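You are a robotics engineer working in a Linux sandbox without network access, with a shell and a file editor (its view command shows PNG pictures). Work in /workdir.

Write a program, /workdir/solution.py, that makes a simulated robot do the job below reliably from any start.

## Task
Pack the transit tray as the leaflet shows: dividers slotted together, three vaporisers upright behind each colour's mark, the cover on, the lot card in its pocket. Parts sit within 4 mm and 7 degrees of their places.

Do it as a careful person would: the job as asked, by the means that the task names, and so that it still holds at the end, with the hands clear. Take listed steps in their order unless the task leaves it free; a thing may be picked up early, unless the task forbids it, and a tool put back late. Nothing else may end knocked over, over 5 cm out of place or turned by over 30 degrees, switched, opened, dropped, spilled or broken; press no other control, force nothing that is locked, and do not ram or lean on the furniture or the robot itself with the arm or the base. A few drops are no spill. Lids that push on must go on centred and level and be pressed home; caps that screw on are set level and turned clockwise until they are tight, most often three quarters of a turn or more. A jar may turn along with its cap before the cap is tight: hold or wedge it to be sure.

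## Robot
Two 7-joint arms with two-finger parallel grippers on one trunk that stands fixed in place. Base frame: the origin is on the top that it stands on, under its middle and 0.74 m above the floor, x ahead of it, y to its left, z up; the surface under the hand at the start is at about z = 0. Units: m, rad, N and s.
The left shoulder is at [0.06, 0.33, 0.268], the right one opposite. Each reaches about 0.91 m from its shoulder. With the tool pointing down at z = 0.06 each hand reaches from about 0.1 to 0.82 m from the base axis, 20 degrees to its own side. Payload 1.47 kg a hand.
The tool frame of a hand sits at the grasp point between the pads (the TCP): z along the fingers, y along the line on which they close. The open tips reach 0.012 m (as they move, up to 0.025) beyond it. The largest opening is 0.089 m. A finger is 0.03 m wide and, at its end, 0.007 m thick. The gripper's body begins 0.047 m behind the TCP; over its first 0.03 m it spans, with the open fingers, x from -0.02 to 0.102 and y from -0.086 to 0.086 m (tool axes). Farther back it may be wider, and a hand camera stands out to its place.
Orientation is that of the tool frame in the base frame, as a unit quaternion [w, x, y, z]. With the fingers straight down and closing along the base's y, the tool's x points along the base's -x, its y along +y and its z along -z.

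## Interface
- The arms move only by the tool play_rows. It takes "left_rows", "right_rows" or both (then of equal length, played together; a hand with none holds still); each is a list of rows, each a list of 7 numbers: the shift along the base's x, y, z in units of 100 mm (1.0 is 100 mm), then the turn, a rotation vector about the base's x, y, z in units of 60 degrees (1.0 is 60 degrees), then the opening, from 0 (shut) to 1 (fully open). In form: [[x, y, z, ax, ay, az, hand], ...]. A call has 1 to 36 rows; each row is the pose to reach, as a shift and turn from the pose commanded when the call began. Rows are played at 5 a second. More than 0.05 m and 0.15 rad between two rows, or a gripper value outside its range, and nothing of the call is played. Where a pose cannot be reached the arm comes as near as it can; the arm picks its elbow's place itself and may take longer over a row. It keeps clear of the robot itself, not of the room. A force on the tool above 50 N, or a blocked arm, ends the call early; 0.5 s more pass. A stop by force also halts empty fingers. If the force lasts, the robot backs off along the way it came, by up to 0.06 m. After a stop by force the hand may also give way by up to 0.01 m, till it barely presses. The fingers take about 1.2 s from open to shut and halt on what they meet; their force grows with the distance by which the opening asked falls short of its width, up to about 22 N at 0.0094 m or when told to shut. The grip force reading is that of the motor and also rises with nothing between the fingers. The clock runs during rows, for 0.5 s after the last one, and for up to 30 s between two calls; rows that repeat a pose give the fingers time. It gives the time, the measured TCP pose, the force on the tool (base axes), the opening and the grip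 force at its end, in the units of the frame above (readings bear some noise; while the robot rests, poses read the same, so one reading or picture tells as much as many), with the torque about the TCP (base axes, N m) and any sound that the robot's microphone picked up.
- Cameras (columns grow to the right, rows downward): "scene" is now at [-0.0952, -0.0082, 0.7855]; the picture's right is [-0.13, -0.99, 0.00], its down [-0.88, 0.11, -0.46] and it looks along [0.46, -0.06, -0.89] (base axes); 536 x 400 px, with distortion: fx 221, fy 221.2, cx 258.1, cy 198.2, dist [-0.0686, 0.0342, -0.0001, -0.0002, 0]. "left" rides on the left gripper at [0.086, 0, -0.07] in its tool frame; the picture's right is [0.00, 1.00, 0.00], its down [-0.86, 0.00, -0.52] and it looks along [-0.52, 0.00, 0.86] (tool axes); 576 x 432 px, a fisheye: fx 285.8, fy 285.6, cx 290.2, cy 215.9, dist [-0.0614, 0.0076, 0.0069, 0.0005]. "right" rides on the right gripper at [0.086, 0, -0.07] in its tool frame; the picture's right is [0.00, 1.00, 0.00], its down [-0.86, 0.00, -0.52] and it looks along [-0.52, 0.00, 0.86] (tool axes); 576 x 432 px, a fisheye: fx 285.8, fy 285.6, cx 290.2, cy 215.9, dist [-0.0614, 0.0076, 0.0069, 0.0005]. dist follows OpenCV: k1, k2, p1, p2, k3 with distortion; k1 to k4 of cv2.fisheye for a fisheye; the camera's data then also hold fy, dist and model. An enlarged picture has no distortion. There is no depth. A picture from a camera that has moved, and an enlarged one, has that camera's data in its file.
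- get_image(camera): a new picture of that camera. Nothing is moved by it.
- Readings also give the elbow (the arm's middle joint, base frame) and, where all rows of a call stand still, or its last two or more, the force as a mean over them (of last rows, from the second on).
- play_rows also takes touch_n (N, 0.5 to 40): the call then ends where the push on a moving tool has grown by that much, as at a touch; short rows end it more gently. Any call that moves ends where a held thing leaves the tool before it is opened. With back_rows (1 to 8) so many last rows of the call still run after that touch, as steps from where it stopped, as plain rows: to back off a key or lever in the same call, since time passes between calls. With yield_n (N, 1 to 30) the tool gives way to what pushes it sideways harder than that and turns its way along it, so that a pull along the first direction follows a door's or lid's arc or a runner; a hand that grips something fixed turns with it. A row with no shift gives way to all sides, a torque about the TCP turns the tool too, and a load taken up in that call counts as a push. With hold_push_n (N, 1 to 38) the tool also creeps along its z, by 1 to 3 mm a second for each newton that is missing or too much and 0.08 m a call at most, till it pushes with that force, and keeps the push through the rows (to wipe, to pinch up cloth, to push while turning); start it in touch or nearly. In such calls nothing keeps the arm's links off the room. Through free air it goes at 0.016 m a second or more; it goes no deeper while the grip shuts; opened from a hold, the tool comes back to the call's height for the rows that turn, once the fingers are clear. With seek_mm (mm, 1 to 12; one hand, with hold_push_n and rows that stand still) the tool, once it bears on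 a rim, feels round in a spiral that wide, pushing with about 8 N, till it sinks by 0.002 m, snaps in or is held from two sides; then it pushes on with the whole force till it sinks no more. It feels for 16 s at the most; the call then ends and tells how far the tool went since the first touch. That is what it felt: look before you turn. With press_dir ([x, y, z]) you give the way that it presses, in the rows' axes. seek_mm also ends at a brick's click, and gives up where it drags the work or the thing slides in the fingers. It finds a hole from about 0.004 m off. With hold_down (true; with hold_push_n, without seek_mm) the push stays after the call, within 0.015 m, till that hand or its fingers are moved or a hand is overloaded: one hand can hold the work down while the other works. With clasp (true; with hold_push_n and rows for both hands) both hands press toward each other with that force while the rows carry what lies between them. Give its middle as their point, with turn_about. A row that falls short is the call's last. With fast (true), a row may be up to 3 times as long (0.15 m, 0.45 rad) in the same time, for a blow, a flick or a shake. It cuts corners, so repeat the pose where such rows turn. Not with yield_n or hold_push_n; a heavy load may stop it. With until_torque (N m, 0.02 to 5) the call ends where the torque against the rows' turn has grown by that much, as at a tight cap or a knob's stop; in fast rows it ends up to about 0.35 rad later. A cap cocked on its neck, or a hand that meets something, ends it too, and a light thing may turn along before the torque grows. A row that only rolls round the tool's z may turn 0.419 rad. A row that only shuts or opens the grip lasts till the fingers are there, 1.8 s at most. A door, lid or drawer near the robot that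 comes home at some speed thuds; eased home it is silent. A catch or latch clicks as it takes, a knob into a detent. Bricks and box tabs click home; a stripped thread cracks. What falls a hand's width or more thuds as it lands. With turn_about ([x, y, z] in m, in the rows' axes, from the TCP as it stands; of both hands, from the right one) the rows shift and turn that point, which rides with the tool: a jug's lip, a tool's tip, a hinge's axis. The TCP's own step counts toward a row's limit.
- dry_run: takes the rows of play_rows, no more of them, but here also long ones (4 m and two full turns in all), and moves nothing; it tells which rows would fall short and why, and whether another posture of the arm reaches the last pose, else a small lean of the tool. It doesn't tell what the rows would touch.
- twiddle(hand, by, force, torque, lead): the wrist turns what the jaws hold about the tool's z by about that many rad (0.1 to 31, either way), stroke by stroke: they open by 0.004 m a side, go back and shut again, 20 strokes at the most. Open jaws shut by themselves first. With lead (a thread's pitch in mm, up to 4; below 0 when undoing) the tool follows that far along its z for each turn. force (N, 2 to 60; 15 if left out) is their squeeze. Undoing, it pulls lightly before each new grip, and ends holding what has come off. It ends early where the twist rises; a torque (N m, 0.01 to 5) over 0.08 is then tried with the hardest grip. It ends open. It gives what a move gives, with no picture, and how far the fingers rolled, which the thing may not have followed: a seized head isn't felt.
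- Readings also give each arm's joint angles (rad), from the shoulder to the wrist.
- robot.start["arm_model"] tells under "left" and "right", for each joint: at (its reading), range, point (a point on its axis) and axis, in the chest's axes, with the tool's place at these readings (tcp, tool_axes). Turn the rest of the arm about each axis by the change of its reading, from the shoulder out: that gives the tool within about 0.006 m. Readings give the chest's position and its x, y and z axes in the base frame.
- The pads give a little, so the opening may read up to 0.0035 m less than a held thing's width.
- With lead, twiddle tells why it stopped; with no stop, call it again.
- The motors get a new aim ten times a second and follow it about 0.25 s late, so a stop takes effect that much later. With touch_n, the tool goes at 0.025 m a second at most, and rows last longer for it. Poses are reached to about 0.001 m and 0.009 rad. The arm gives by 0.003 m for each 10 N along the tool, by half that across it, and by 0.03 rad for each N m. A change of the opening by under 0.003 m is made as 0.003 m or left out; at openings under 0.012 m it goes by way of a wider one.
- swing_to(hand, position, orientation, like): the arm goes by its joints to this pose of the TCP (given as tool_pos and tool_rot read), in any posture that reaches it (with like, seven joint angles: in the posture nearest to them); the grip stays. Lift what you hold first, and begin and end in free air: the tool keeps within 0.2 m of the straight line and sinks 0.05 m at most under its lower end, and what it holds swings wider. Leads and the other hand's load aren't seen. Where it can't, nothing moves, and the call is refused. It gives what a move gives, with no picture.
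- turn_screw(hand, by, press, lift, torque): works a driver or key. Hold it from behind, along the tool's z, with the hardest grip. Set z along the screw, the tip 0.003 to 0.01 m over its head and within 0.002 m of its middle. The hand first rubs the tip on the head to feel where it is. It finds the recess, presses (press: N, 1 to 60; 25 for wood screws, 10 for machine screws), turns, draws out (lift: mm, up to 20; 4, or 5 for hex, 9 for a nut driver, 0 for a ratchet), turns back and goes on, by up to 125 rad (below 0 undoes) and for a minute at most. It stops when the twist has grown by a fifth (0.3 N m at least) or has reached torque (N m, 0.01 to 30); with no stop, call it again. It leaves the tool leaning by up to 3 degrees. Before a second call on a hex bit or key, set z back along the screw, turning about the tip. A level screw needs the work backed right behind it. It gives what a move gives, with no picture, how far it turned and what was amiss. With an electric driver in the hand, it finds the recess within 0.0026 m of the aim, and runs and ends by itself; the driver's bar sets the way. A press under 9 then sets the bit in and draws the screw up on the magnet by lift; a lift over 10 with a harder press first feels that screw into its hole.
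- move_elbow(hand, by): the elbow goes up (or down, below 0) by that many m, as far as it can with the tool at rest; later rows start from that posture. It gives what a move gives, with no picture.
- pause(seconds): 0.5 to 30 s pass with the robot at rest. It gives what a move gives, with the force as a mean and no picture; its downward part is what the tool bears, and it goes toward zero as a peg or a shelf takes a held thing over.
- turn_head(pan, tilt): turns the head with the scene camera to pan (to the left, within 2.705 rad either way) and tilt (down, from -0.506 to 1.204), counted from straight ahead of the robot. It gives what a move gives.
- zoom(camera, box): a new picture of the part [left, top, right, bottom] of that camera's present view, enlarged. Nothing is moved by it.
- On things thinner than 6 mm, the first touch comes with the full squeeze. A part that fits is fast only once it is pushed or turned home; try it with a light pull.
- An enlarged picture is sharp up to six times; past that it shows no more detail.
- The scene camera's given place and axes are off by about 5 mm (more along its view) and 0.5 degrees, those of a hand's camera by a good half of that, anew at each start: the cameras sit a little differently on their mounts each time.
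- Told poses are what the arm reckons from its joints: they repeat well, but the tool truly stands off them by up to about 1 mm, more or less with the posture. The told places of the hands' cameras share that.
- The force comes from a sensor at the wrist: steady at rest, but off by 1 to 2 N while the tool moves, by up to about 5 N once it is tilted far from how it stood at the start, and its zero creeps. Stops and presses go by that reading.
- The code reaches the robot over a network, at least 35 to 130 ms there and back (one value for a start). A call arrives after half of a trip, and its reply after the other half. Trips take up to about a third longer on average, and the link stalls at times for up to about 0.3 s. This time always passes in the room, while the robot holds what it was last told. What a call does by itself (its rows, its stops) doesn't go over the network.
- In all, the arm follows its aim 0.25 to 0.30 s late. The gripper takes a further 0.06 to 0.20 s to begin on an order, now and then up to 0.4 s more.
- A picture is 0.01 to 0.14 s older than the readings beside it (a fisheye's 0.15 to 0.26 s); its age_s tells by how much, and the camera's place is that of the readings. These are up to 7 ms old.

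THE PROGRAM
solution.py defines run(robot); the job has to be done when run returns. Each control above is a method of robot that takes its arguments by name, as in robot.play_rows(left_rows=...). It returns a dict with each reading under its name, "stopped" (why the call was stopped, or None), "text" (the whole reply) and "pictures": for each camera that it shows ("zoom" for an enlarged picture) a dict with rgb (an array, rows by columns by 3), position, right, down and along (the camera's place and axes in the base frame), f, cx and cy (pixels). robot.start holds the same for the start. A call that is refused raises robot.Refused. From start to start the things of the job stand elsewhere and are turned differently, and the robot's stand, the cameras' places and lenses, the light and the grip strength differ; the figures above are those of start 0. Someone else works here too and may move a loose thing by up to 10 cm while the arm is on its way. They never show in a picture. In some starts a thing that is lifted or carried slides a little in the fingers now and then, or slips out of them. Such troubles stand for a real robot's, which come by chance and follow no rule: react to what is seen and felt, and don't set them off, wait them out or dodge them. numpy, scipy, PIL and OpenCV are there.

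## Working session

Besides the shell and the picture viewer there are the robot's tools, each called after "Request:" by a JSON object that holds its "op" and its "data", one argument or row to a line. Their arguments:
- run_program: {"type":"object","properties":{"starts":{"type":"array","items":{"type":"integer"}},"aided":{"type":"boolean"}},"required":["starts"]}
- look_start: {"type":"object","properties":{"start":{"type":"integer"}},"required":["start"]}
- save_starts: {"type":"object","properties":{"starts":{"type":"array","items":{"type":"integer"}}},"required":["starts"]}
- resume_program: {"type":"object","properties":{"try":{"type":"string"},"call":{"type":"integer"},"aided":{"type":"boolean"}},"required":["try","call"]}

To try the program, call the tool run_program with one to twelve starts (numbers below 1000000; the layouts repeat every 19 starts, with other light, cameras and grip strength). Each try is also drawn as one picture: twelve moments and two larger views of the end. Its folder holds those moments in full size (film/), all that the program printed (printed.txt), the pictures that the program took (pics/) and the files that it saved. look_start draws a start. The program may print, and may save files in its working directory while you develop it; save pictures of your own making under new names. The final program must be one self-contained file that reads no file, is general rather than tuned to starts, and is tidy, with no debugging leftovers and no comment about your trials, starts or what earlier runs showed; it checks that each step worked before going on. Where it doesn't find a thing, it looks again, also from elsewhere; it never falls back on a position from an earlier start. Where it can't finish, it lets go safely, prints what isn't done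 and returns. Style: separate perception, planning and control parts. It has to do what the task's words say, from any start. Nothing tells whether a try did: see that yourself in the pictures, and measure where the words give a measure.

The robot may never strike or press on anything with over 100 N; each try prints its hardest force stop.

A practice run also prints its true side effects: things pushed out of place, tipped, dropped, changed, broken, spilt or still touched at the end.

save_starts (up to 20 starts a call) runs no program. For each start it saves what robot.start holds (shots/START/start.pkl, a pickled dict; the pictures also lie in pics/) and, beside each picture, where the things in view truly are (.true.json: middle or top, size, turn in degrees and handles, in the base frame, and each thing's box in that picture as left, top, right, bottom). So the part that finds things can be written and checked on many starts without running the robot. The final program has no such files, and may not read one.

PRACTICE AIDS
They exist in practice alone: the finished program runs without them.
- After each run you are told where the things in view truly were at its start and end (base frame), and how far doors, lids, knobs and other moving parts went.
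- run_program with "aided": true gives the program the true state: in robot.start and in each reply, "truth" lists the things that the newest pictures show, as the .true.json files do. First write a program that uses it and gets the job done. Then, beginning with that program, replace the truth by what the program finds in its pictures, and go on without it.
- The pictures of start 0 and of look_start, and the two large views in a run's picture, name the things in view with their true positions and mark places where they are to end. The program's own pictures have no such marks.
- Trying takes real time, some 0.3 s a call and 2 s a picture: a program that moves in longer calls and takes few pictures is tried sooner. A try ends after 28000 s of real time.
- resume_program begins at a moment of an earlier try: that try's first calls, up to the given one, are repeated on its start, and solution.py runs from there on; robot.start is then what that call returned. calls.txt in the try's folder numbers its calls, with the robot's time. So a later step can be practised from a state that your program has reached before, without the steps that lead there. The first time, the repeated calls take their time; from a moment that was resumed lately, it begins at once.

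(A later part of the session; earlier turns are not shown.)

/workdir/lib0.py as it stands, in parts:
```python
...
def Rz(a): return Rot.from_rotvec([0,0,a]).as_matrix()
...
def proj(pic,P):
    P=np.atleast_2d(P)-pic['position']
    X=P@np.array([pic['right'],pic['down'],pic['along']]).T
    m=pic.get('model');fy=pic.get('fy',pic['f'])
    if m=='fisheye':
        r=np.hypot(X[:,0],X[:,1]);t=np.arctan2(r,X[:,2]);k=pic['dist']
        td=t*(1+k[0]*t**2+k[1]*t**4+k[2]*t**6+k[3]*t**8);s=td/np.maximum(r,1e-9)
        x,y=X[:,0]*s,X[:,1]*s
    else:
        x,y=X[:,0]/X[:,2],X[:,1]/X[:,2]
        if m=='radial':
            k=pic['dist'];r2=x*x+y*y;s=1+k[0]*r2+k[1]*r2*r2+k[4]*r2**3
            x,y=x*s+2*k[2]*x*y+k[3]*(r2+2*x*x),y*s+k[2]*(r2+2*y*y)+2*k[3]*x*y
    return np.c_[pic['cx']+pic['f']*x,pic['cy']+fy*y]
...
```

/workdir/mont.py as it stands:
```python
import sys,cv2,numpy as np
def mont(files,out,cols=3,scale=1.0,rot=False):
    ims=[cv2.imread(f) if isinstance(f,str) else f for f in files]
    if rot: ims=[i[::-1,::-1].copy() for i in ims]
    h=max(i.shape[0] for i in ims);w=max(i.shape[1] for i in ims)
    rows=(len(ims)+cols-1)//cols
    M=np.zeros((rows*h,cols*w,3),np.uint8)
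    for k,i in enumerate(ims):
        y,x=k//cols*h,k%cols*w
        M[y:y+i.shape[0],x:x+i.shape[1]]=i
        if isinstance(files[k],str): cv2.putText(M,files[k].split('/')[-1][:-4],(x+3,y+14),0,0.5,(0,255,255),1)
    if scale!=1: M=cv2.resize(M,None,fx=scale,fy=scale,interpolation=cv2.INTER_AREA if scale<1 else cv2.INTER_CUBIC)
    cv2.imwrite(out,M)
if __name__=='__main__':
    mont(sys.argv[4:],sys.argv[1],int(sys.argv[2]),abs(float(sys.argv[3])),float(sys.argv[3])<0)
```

```bash
cd /workdir; ls runs/004_start0; python3 -c "
import pickle,cv2,mont
L=pickle.load(open('runs/004_start0/log.pkl','rb'))
ims=[];seen=set()
for tag,cam,o in L:
    p=list(o['pictures'].values())[0]
    im=p['rgb'][:,:,::-1][::-1,::-1].copy();cv2.putText(im,tag,(3,14),0,0.5,(0,255,255),1);ims.append(im)
    print(tag,im.shape,p['f'],o['text'][:20])
    for t in o['truth']['things'] if isinstance(o['truth'],dict) else o['truth']:
        k=(t['name'],tuple(t['centre']))
        if k not in seen: seen.add(k);print('     ',t)
mont.mont(ims[:6],'v/a.png',3);mont.mont(ims[6:12],'v/b.png',3);mont.mont(ims[12:],'v/c.png',3)
"
```

```text
calls.txt
film
film.png
log.pkl
pics
printed.txt
solution.py
top (576, 576, 3) 496.4 1.74 times; it has a
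      {'name': 'transit tray', 'centre': [0.286, -0.068, 0.019], 'size': [0.207, 0.108, 0.038], 'yaw': -86.0, 'tilt': 0, 'foot_top_z': [0.0, 0.038]}
      {'name': 'long divider', 'centre': [0.379, -0.056, 0.027], 'size': [0.176, 0.003, 0.046], 'yaw': -91.0, 'tilt': 0, 'foot_top_z': [0.004, 0.05]}
      {'name': 'long divider', 'centre': [0.403, -0.057, 0.027], 'size': [0.176, 0.003, 0.046], 'yaw': -91.0, 'tilt': 0, 'foot_top_z': [0.004, 0.05]}
      {'name': 'short divider', 'centre': [0.427, -0.057, 0.027], 'size': [0.091, 0.003, 0.046], 'yaw': -91.0, 'tilt': 0, 'foot_top_z': [0.004, 0.05]}
      {'name': 'short divider', 'centre': [0.451, -0.057, 0.027], 'size': [0.091, 0.003, 0.046], 'yaw': -91.0, 'tilt': 0, 'foot_top_z': [0.004, 0.05]}
      {'name': 'short divider', 'centre': [0.475, -0.057, 0.027], 'size': [0.091, 0.003, 0.046], 'yaw': -91.0, 'tilt': 0, 'foot_top_z': [0.004, 0.05]}
      {'name': 'lot card', 'centre': [0.499, -0.058, 0.03], 'size': [0.06, 0.002, 0.052], 'yaw': -91.0, 'tilt': 0, 'foot_top_z': [0.004, 0.056]}
      {'name': 'pink vaporiser', 'centre': [0.5, 0.184, 0.055], 'size': [0.038, 0.024, 0.109], 'yaw': -63.0, 'tilt': 0, 'foot_top_z': [0.0, 0.109]}
      {'name': 'pink vaporiser', 'centre': [0.354, 0.175, 0.055], 'size': [0.038, 0.024, 0.109], 'yaw': -67.0, 'tilt': 0, 'foot_top_z': [0.0, 0.109]}
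      {'name': 'pink vaporiser', 'centre': [0.12, 0.176, 0.055], 'size': [0.038, 0.024, 0.109], 'yaw': -114.0, 'tilt': 0, 'foot_top_z': [0.0, 0.109]}
      {'name': 'orange vaporiser', 'centre': [0.431, 0.159, 0.055], 'size': [0.038, 0.024, 0.109], 'yaw': -120.0, 'tilt': 0, 'foot_top_z': [0.0, 0.109]}
      {'name': 'orange vaporiser', 'centre': [0.13, 0.044, 0.055], 'size': [0.038, 0.024, 0.109], 'yaw': -59.0, 'tilt': 0, 'foot_top_z': [0.0, 0.109]}
      {'name': 'orange vaporiser', 'centre': [0.127, 0.111, 0.055], 'size': [0.038, 0.024, 0.109], 'yaw': 14.0, 'tilt': 0, 'foot_top_z': [0.0, 0.109]}
      {'name': 'white vaporiser', 'centre': [0.217, 0.146, 0.055], 'size': [0.038, 0.024, 0.109], 'yaw': -90.0, 'tilt': 0, 'foot_top_z': [0.0, 0.109]}
      {'name': 'white vaporiser', 'centre': [0.492, 0.028, 0.055], 'size': [0.038, 0.024, 0.109], 'yaw': -108.0, 'tilt': 0, 'foot_top_z': [0.0, 0.109]}
      {'name': 'white vaporiser', 'centre': [0.473, 0.094, 0.055], 'size': [0.038, 0.024, 0.109], 'yaw': -88.0, 'tilt': 0, 'foot_top_z': [0.0, 0.109]}
topR (576, 576, 3) 963.4 3.37 times; it has a
topRz (576, 576, 3) 2148.8 7.52 times; it has a
topL (576, 576, 3) 961.8 3.37 times; it has a
front (576, 576, 3) 470.1 1.64 times; it has a
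frontR (576, 576, 3) 996.1 3.49 times; it has a
frontslot (576, 576, 3) 2148.8 7.52 times; it has a
rackfront (576, 576, 3) 656.8 2.30 times; it has a
rackfrontz (576, 576, 3) 2148.8 7.52 times; it has a
racktop (576, 576, 3) 586.4 2.05 times; it has a
side (576, 576, 3) 828.7 2.90 times; it has a
sidez (576, 576, 3) 1284.2 4.49 times; it has a
rackside (576, 576, 3) 393.5 1.38 times; it has a
racksidez (576, 576, 3) 1066.8 3.73 times; it has a
covertop (576, 576, 3) 342.8 1.20 times; it has a
coverside (576, 576, 3) 219.3 0.77 times; it has a
vap (576, 576, 3) 1118.3 3.91 times; it has a
vapz (576, 576, 3) 1992.2 6.97 times; it has a
vaptop (576, 576, 3) 2022.4 7.08 times; it has a
l (432, 576, 3) 285.8 taken
```

View /workdir/v/a.png

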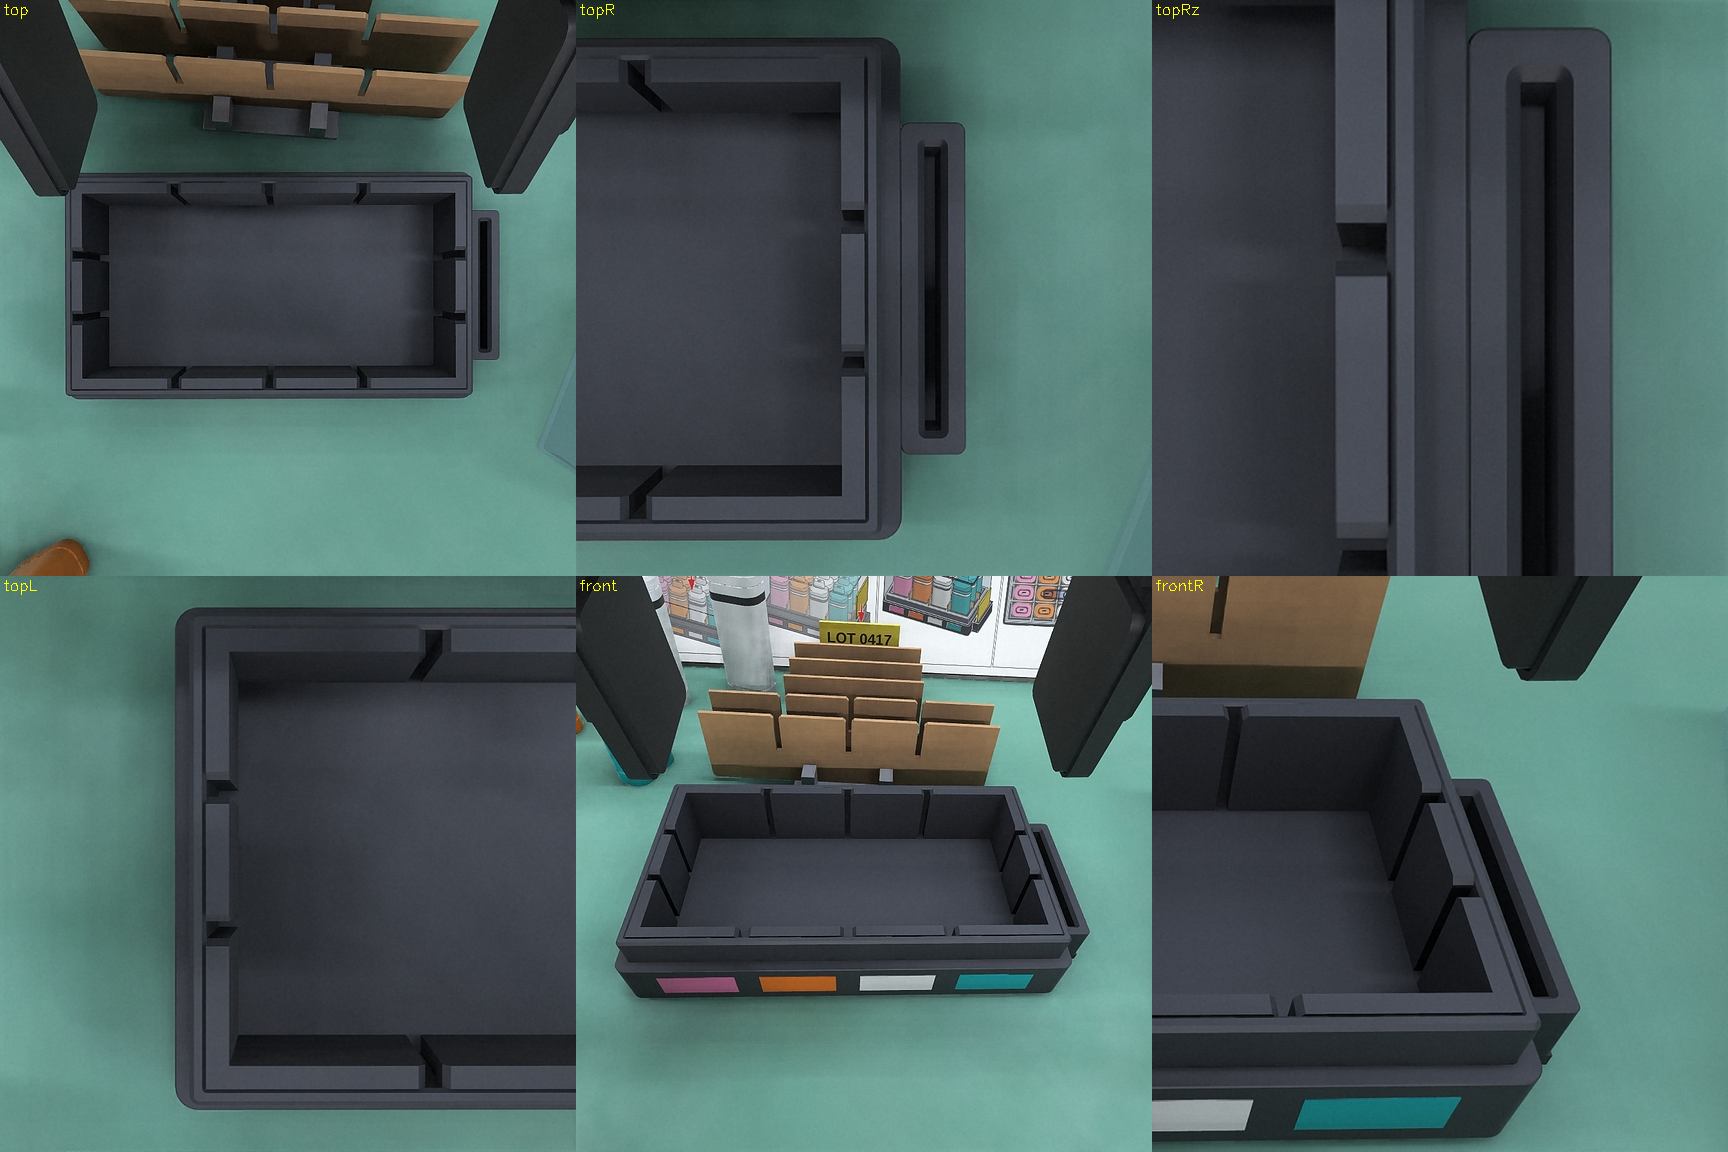

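View /workdir/v/b.png

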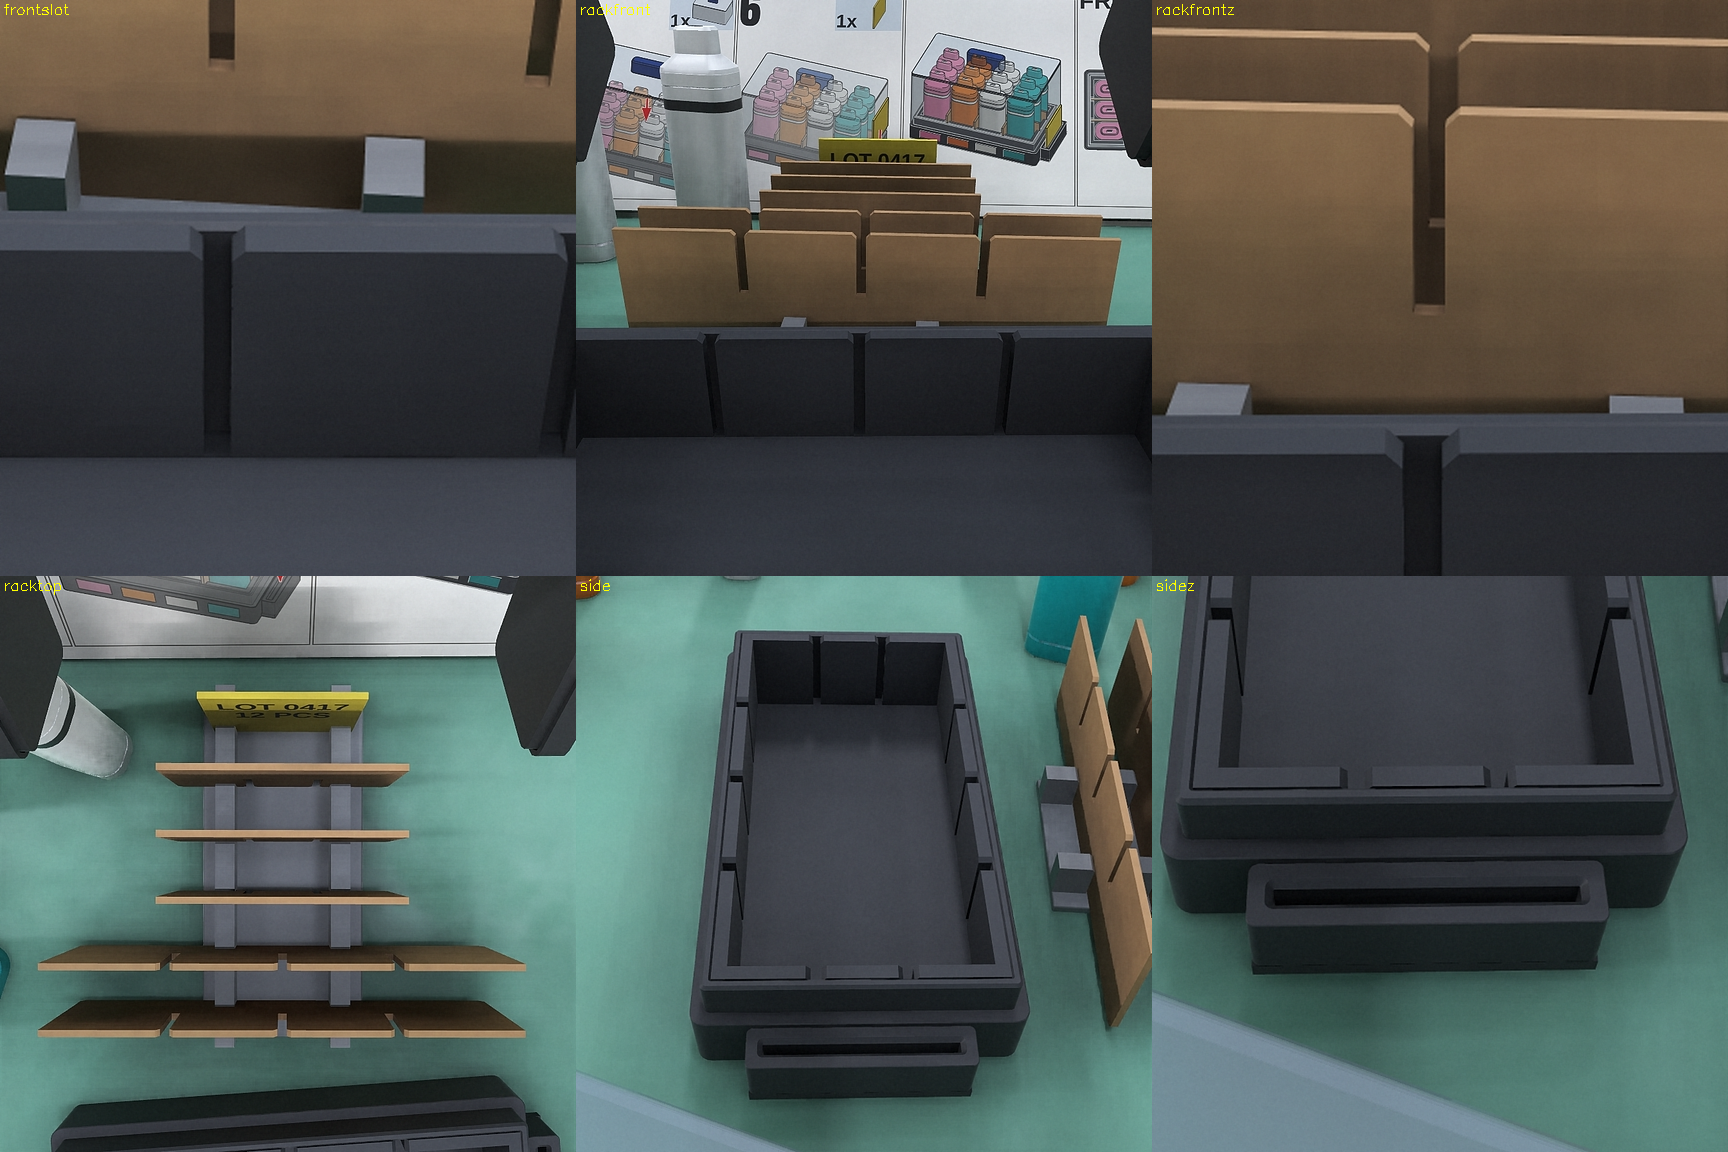

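View /workdir/v/c.png

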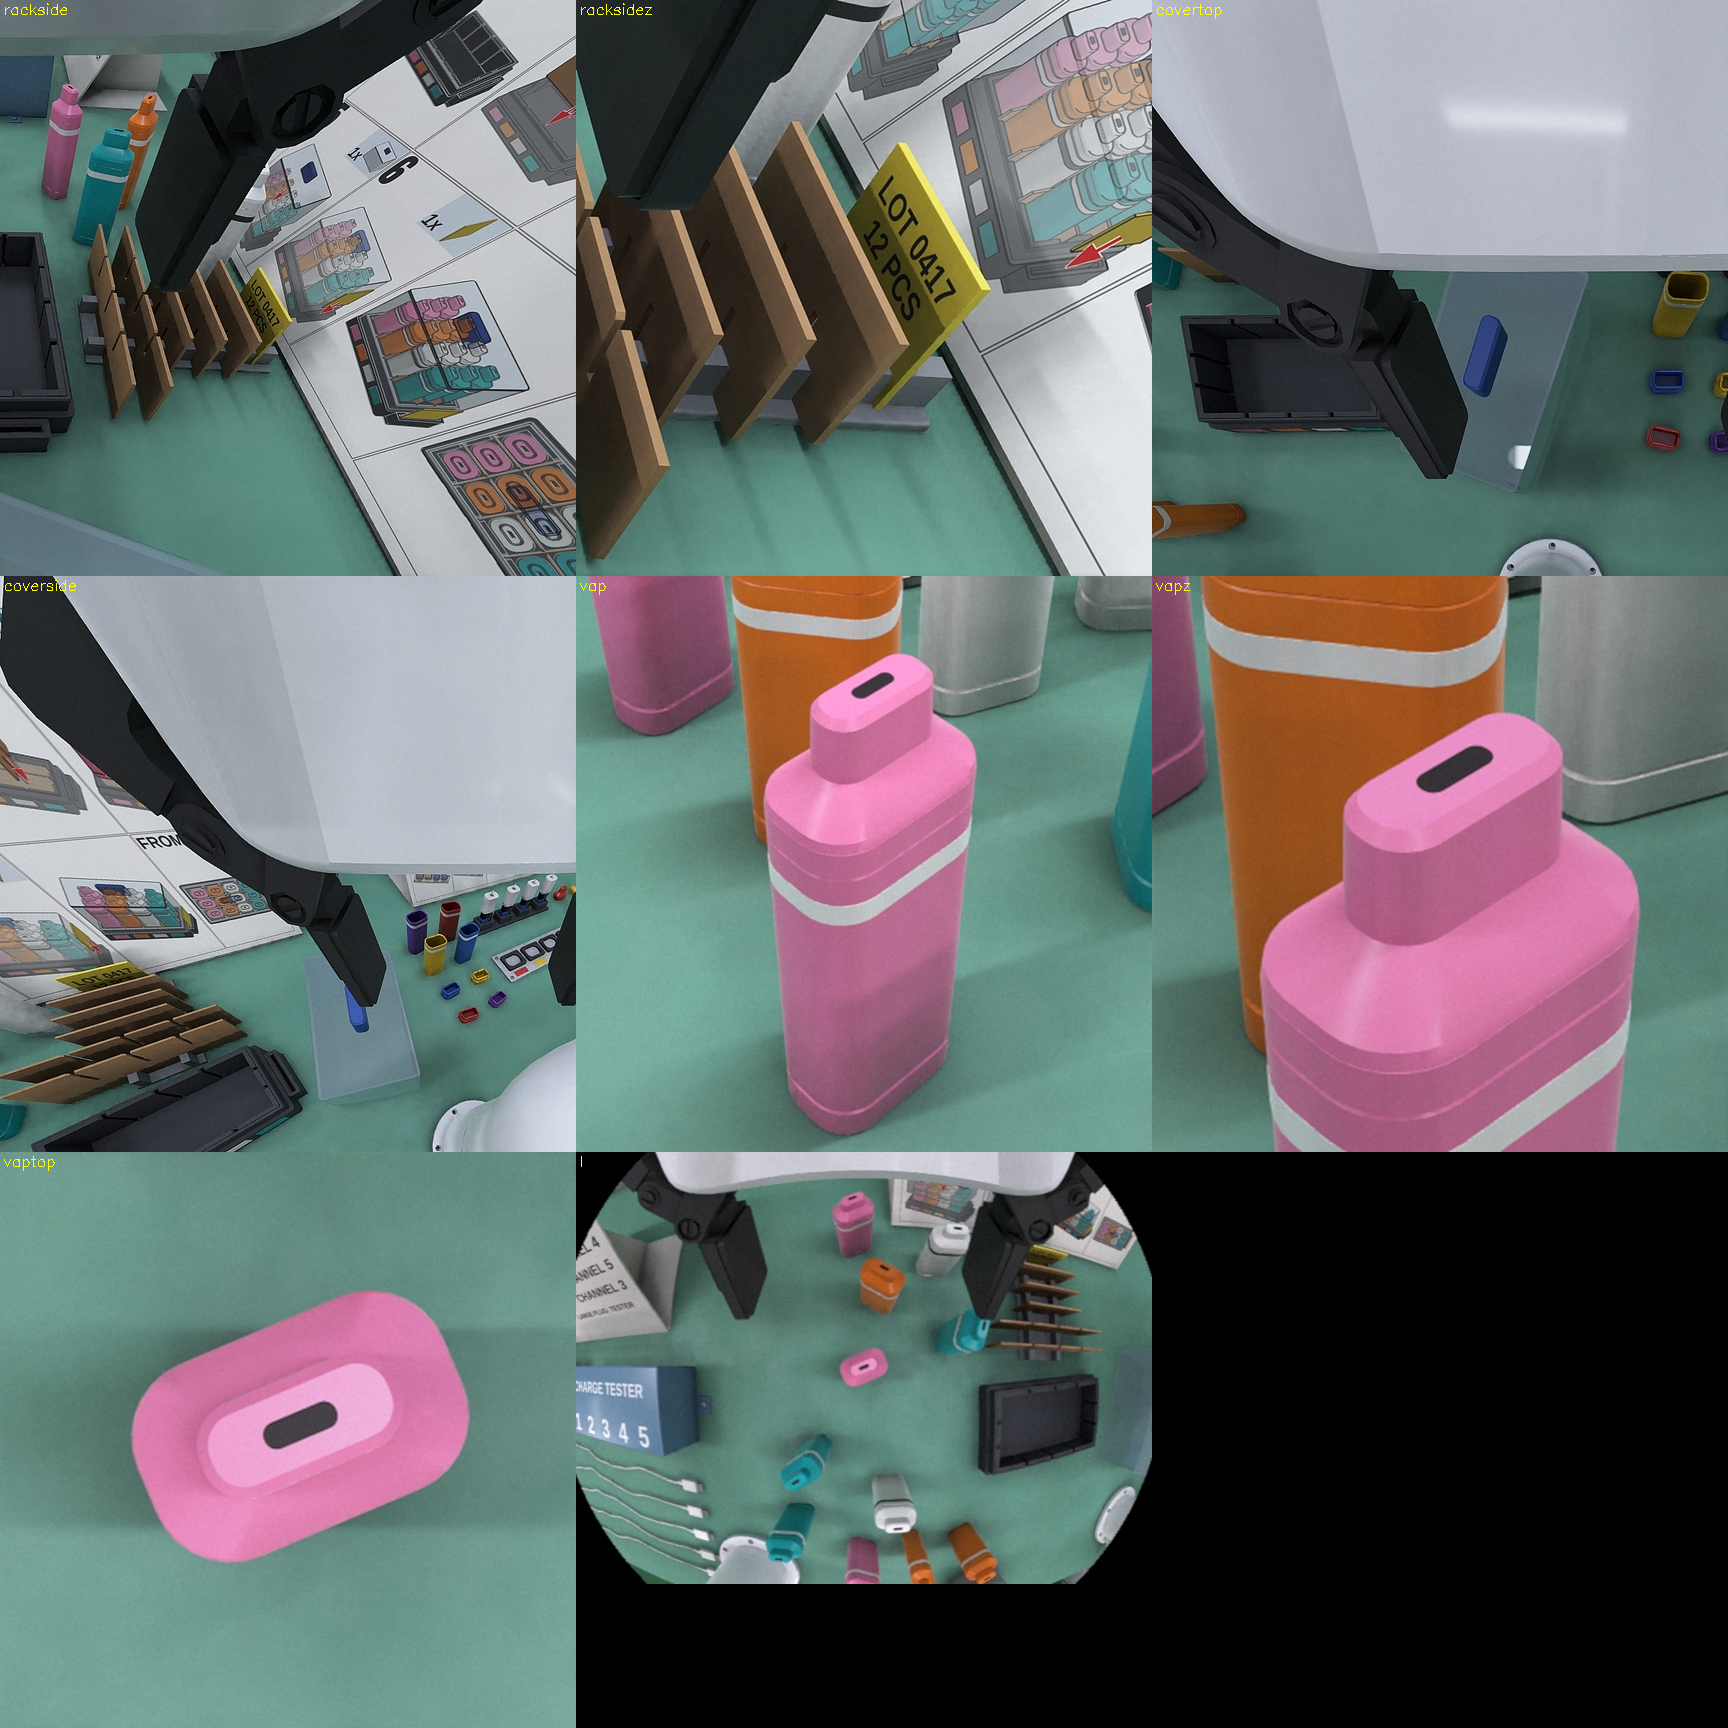

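```bash
cd /workdir; cat > m1.py <<'EOF'
import pickle,cv2,numpy as np
from lib0 import *
L=pickle.load(open('runs/004_start0/log.pkl','rb'))
V={t:list(o['pictures'].values())[0] for t,c,o in L}
def rect(pic,org,u,v,w,h,s):
    a,b=np.meshgrid((np.arange(w)-w/2)*s,(np.arange(h)-h/2)*s)
    P=org+a.reshape(-1,1)*u+b.reshape(-1,1)*v
    uv=proj(pic,P).astype(np.float32).reshape(h,w,2)
    return cv2.remap(pic['rgb'][:,:,::-1].copy(),uv[...,0],uv[...,1],cv2.INTER_CUBIC)
if __name__=='__main__':
    for t in ['topR','topRz','frontR','sidez']:
        im=V[t]['rgb'][::-1,::-1,::-1].astype(float)
        im=np.clip((im/130)**0.9*255,0,255).astype(np.uint8)
        cv2.imwrite(f'v/{t}.png',cv2.resize(im,None,fx=1.5,fy=1.5,interpolation=cv2.INTER_CUBIC))
    import mont
    mont.mont([f'v/{t}.png' for t in ['topR','topRz','frontR','sidez']],'v/a.png',2)
EOF
python3 m1.py
```

```text
(no output)
```

View /workdir/v/a.png

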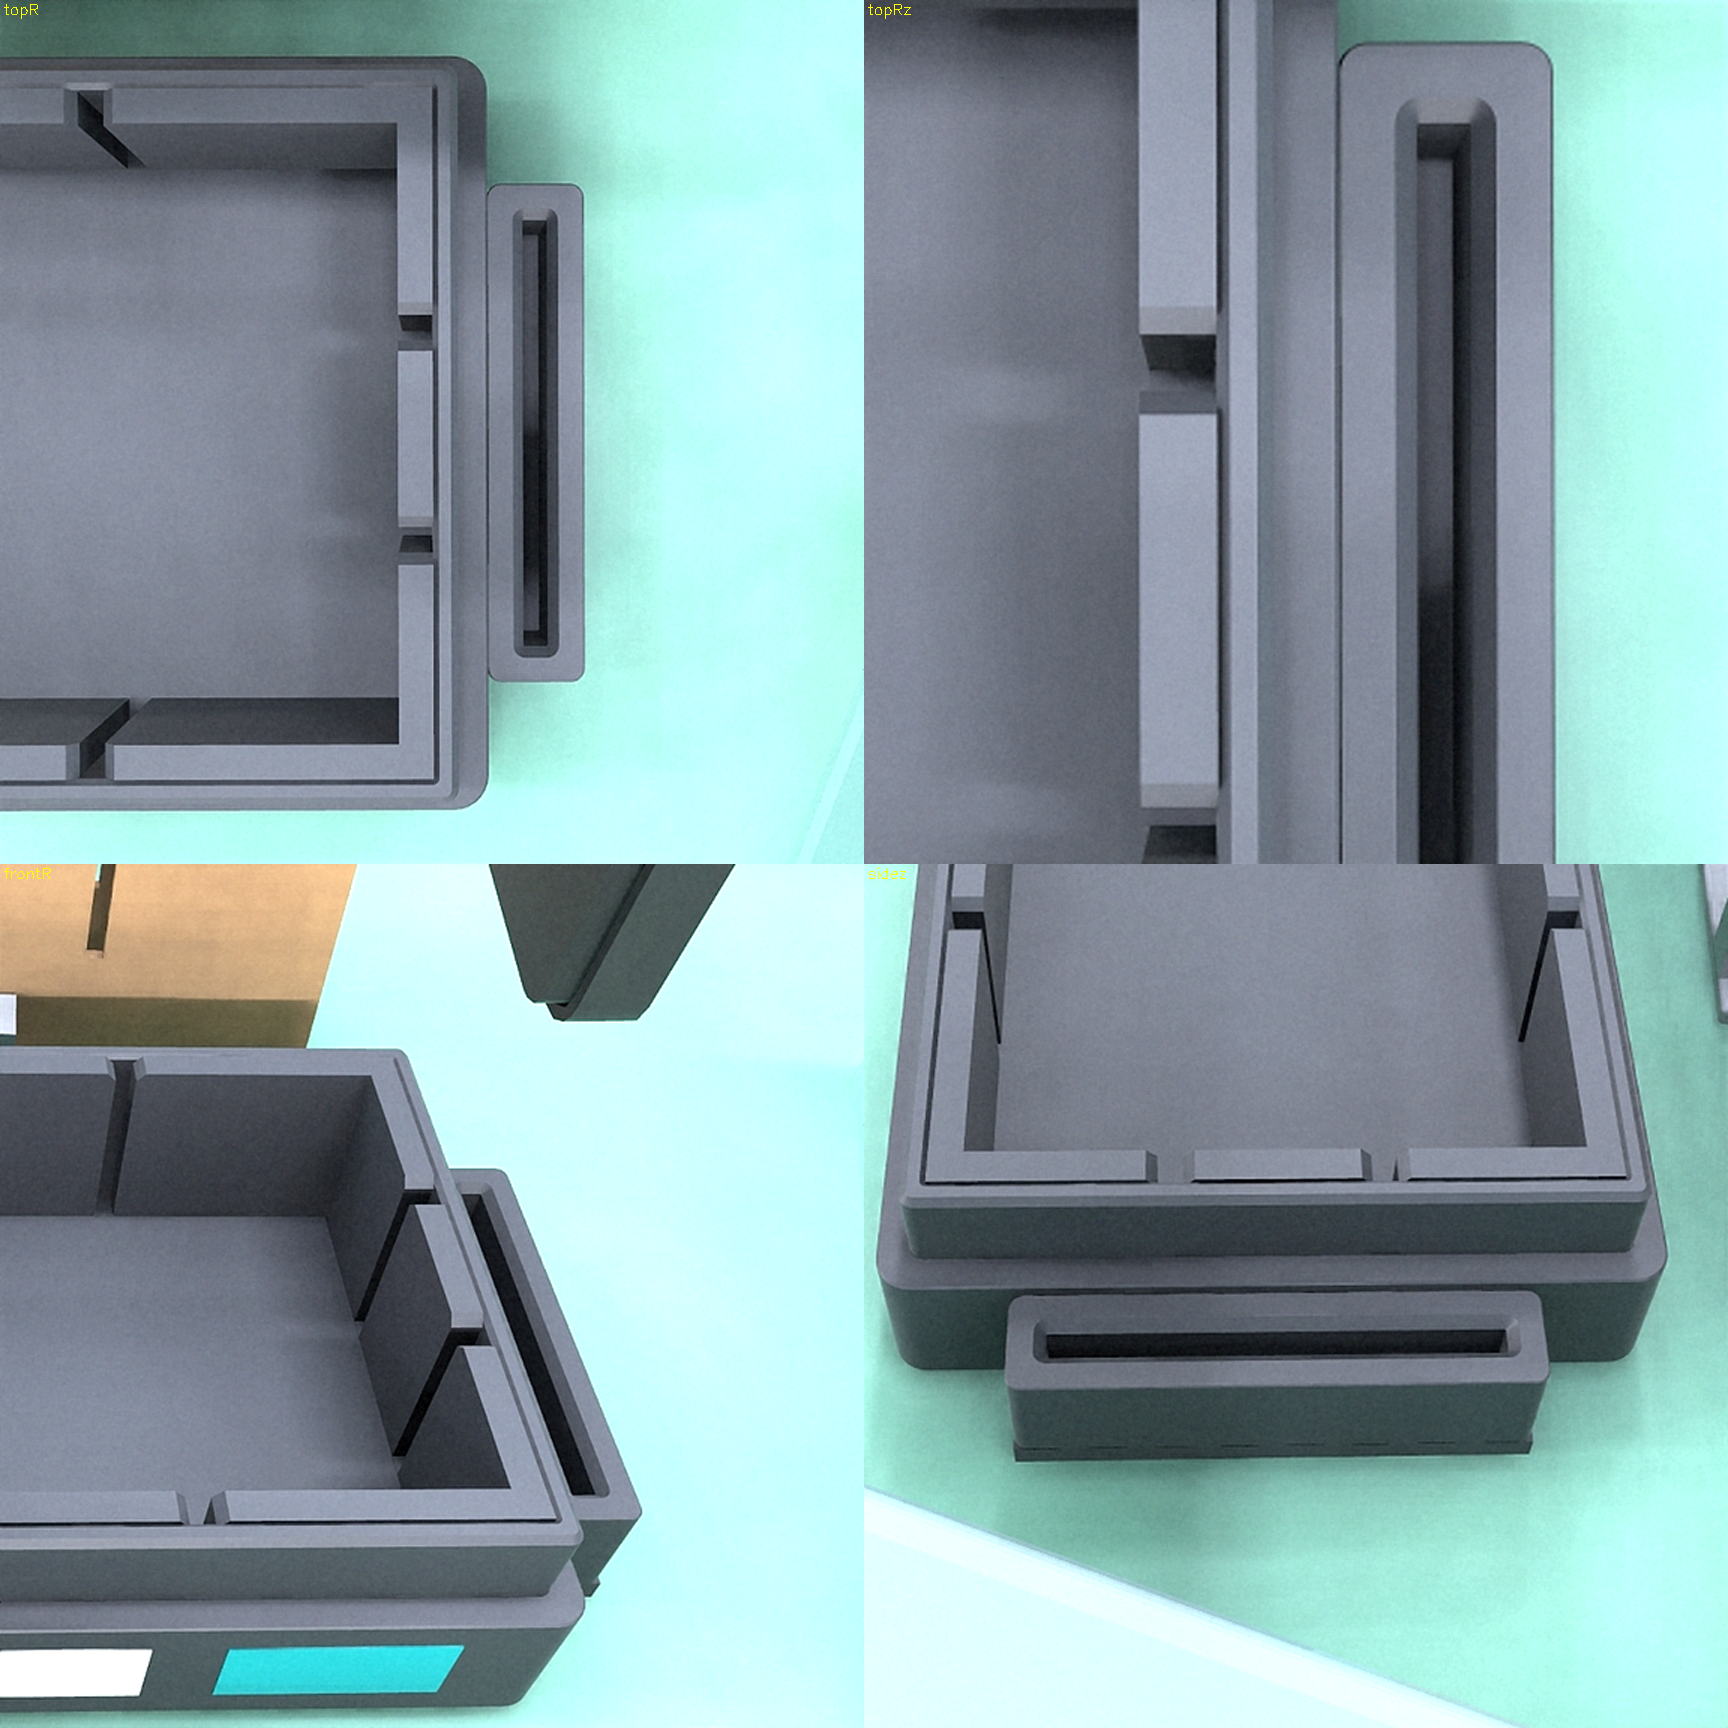

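```bash
cd /workdir; cat > fitlib.py <<'EOF'
import numpy as np,cv2
from lib0 import *
from scipy.optimize import least_squares
from scipy.ndimage import map_coordinates
def corr(pic,c):
    """c: 6 camera-frame offsets (mm, mrad)"""
    R=np.c_[pic['right'],pic['down'],pic['along']]
    U,_,Vt=np.linalg.svd(R);R=U@Vt
    p=dict(pic);p['position']=pic['position']+R@np.array(c[:3])*1e-3
    R=R@Rot.from_rotvec(np.array(c[3:6])*1e-3).as_matrix()
    p['right'],p['down'],p['along']=R.T
    return p
def hidden(P,eye,boxes,eps=0.4):
    d=eye-P;out=np.zeros(len(P),bool)
    for lo,hi in boxes:
        lo=np.array(lo)+eps;hi=np.array(hi)-eps
        with np.errstate(divide='ignore',invalid='ignore'):
            t1=(lo-P)/d;t2=(hi-P)/d
        tn=np.minimum(t1,t2).max(1);tf=np.maximum(t1,t2).min(1)
        out|=(tn<tf)&(tf>0)
    return out
def samples(segs,counts):
    P=[];D=[]
    for (a,b),n in zip(segs,counts):
        a=np.array(a,float);b=np.array(b,float);t=(np.arange(n)+0.5)/n
        P.append(a+t[:,None]*(b-a));D.append(np.tile((b-a)/np.linalg.norm(b-a),(n,1)))
    return np.vstack(P),np.vstack(D)
def search(img,uv,nrm,r,along=2,thr=1.5):
    s=np.arange(-r,r+0.01,0.5);tan=np.c_[-nrm[:,1],nrm[:,0]]
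    acc=0
    for k in np.linspace(-along,along,5):
        Q=uv[:,None]+s[None,:,None]*nrm[:,None]+k*tan[:,None]
        acc=acc+cv2.remap(img,Q[...,0].astype(np.float32),Q[...,1].astype(np.float32),cv2.INTER_LINEAR,borderMode=cv2.BORDER_REPLICATE)
    acc/=5
    g=np.linalg.norm(acc[:,2:]-acc[:,:-2],axis=2);s=s[1:-1]
    w=g*np.exp(-0.5*(s/r/0.8)**2)
    i=w.argmax(1);ok=(i>0)&(i<len(s)-1);i=np.clip(i,1,len(s)-2);k=np.arange(len(i))
    a,b,c=g[k,i-1],g[k,i],g[k,i+1];den=a-2*b+c
    off=np.clip(np.where(den<0,0.5*(a-c)/np.where(den<0,den,-1),0),-1,1)
    return s[i]+off*0.5,ok&(b>thr),b
def fit(model,par,free,views,radii,camkey=None,step=4,prior={},verbose=True):
    """model(par)->(segs,boxes,R,t) in mm object frame; views: list of (name,pic)"""
    par=dict(par)
    segs=model(par)[0];counts=[max(1,int(np.linalg.norm(np.subtract(a,b))/step)) for a,b in segs]
    imgs=[cv2.GaussianBlur(np.sqrt(p['rgb'].astype(np.float32))*16,(0,0),0.8) for n,p in views]
    def cam(par,n,p):
        p=corr(p,[par.get('c%d'%i,0) for i in range(6)])
        p['position']=p['position']+np.array([par.get(n+'_%d'%i,0) for i in range(3)])*1e-3
        return p
    for r in radii:
        segs,boxes,R,t=model(par);P,D=samples(segs,counts);obs=[]
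        for (n,p0),img in zip(views,imgs):
            p=cam(par,n,p0);W=P@R.T*1e-3+t
            uv=proj(p,W);d=proj(p,W+D@R.T*2e-4)-uv;ln=np.linalg.norm(d,axis=1);d/=ln[:,None]+1e-12
            nrm=np.c_[-d[:,1],d[:,0]];h,w=img.shape[:2]
            vis=~hidden(P,(p['position']-t)@R*1e3,boxes)&(uv>5).all(1)&(uv[:,0]<w-5)&(uv[:,1]<h-5)
            ppm=p['f']/np.linalg.norm(W.mean(0)-p['position'])*1e-3
            i=np.flatnonzero(vis)
            if len(i)==0: obs.append((i,uv[i],nrm[i],ppm));continue
            s,ok,g=search(img,uv[i],nrm[i],max(2,r*ppm))
            i=i[ok];obs.append((i,uv[i]+s[ok,None]*nrm[i],nrm[i],ppm))
        def res(x):
            q=dict(par);q.update(zip(free,x));segs,_,R,t=model(q);P,_=samples(segs,counts);W=P@R.T*1e-3+t
            out=[((proj(cam(q,n,p0),W[i])-uv)*nr).sum(1)/ppm for (n,p0),(i,uv,nr,ppm) in zip(views,obs) if len(i)]
            return np.concatenate(out+[np.array([(q[k]-m)/s for k,(m,s) in prior.items()])])
        so=least_squares(res,[par.get(k,0) for k in free],loss='cauchy',f_scale=max(0.08,r/4),max_nfev=12)
        par.update(zip(free,so.x))
        if verbose: print('r',r,'n',len(so.fun),'med',np.median(np.abs(so.fun)).round(3))
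    return par,cam
def overlay(model,par,cam,n,p0,sc=1.5,gain=1.0):
    p=cam(par,n,p0);segs,boxes,R,t=model(par)
    P,D=samples(segs,[max(2,int(np.linalg.norm(np.subtract(a,b))/1.0)) for a,b in segs])
    P=P[~hidden(P,(p['position']-t)@R*1e3,boxes)]
    im=cv2.resize(np.clip(p['rgb'][:,:,::-1]*gain,0,255).astype(np.uint8),None,fx=sc,fy=sc,interpolation=cv2.INTER_CUBIC)
    for u,v in (proj(p,P@R.T*1e-3+t)+0.5)*sc-0.5:
        if abs(u)<5000 and abs(v)<5000: cv2.circle(im,(int(u*16),int(v*16)),12,(0,0,255),-1,cv2.LINE_AA,4)
    return im[::-1,::-1].copy()
def loop(x0,x1,y0,y1,z,c=0):
    return [((x0+c,y0,z),(x1-c,y0,z)),((x0+c,y1,z),(x1-c,y1,z)),((x0,y0+c,z),(x0,y1-c,z)),((x1,y0+c,z),(x1,y1-c,z))]
EOF
cat > m2.py <<'EOF'
from fitlib import *
from m1 import V
import mont,pickle
def tray(p):
    S=[];ix,iy,H=p['ix'],p['iy'],38
    gx=[-p['px'],0,p['px']];gy=[-p['py']/2,p['py']/2];c=p['cw']/2;w=p['gw']/2
    xs=[-ix]+[g+s*c for g in gx for s in(-1,1)]+[ix];ys=[-iy]+[g+s*c for g in gy for s in(-1,1)]+[iy]
    for s in(-1,1):
        for a,b in zip(xs[::2],xs[1::2]): S+=[((a+1,s*iy,H),(b-1,s*iy,H)),((a+2,s*iy,p['fz']),(b-2,s*iy,p['fz']))]
        for a,b in zip(ys[::2],ys[1::2]): S+=[((s*ix,a+1,H),(s*ix,b-1,H)),((s*ix,a+2,p['fz']),(s*ix,b-2,p['fz']))]
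        for g in gx:
            for e in(-1,1): S+=[((g+e*w,s*iy,8),(g+e*w,s*iy,34))]
        for g in gy:
            for e in(-1,1): S+=[((s*ix,g+e*w,8),(s*ix,g+e*w,34))]
    S+=loop(-p['bx'],p['bx'],-p['by'],p['by'],p['bz'],6)+loop(-p['bx'],p['bx'],-p['by'],p['by'],0,6)
    S+=loop(p['k0'],p['k1'],-p['ky'],p['ky'],p['kz'],3)
    S+=loop(p['sx']-p['sw']/2,p['sx']+p['sw']/2,-p['sy'],p['sy'],p['kz']-p['sc'],0.5)
    for k in range(4):
        x=(k-1.5)*p['px'];y=-p['by']-0.1;a,b=x-p['mw']/2,x+p['mw']/2
        S+=[((a+1,y,p['m0']),(b-1,y,p['m0'])),((a+1,y,p['m1']),(b-1,y,p['m1'])),((a,y,p['m0']+1),(a,y,p['m1']-1)),((b,y,p['m0']+1),(b,y,p['m1']-1))]
    ox,oy=ix+8,iy+8
    B=[((-ox,-oy,0),(-ix,oy,H)),((ix,-oy,0),(ox,oy,H)),((-ox,-oy,0),(ox,-iy,H)),((-ox,iy,0),(ox,oy,H)),((-ox,-oy,-5),(ox,oy,p['fz'])),
       ((-p['bx'],-p['by'],-5),(-ix,p['by'],p['bz'])),((ix,-p['by'],-5),(p['bx'],p['by'],p['bz'])),((-p['bx'],-p['by'],-5),(p['bx'],-iy,p['bz'])),((-p['bx'],iy,-5),(p['bx'],p['by'],p['bz'])),((p['k0'],-p['ky'],-5),(p['k1'],p['ky'],p['kz']-p['sc']))]
    return S,B,Rz(np.radians(p['yaw'])),np.array([p['x'],p['y'],p['z']])*1e-3
if __name__=='__main__':
    par=dict(x=285.5,y=-61.5,z=0,yaw=-86,ix=83.5,iy=41,px=42.5,py=28.3,cw=7,gw=3.8,fz=4,bx=96.5,by=54,bz=22,k0=96.5,k1=110.3,ky=36,kz=24,sx=103.4,sw=3.6,sy=31,sc=1.5,mw=30,m0=5,m1=17)
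    names=['top','topR','topRz','topL','front','frontR','frontslot','side','sidez','rackfront']
    views=[(n,V[n]) for n in names]
    cs=['c%d'%i for i in range(6)]
    par,cam=fit(tray,par,['x','y','yaw']+cs,views,[5,4,3,2,1.5],prior={k:(0,3) for k in cs})
    print({k:round(v,2) for k,v in par.items()})
    free=[k for k in par if k not in('cw','z')]
    par,cam=fit(tray,par,free,views,[2,1.5,1,0.7,0.5,0.4],prior={k:(0,3) for k in cs})
    print({k:float(round(v,2)) for k,v in par.items()})
    pickle.dump(par,open('traypar.pkl','wb'))
    mont.mont([overlay(tray,par,cam,n,V[n],gain=1.6) for n in ['topR','front','frontR','sidez']],'v/a.png',2)
EOF
time python3 m2.py
```

```text
r 5 n 2332 med 0.372
r 4 n 2386 med 0.373
r 3 n 2374 med 0.334
r 2 n 2341 med 0.281
r 1.5 n 2268 med 0.256
{'x': np.float64(286.69), 'y': np.float64(-61.77), 'z': 0, 'yaw': np.float64(-86.41), 'ix': 83.5, 'iy': 41, 'px': 42.5, 'py': 28.3, 'cw': 7, 'gw': 3.8, 'fz': 4, 'bx': 96.5, 'by': 54, 'bz': 22, 'k0': 96.5, 'k1': 110.3, 'ky': 36, 'kz': 24, 'sx': 103.4, 'sw': 3.6, 'sy': 31, 'sc': 1.5, 'mw': 30, 'm0': 5, 'm1': 17, 'c0': np.float64(-1.92), 'c1': np.float64(1.06), 'c2': np.float64(0.43), 'c3': np.float64(3.72), 'c4': np.float64(0.49), 'c5': np.float64(5.18)}
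r 2 n 2288 med 0.124
r 1.5 n 2361 med 0.122
r 1 n 2333 med 0.099
r 0.7 n 2317 med 0.086
r 0.5 n 2217 med 0.077
r 0.4 n 2215 med 0.076
{'x': 286.39, 'y': -61.21, 'z': 0.0, 'yaw': -86.6, 'ix': 83.72, 'iy': 41.52, 'px': 42.58, 'py': 28.5, 'cw': 7.0, 'gw': 3.41, 'fz': 3.5, 'bx': 96.28, 'by': 54.14, 'bz': 23.41, 'k0': 96.35, 'k1': 110.2, 'ky': 36.19, 'kz': 21.61, 'sx': 104.4, 'sw': 5.9, 'sy': 31.0, 'sc': 1.43, 'mw': 32.21, 'm0': 5.11, 'm1': 18.88, 'c0': -0.52, 'c1': 1.6, 'c2': -0.98, 'c3': 6.27, 'c4': -2.9, 'c5': 7.36}
real	0m3.662s
user	0m6.730s
sys	0m0.132s
```

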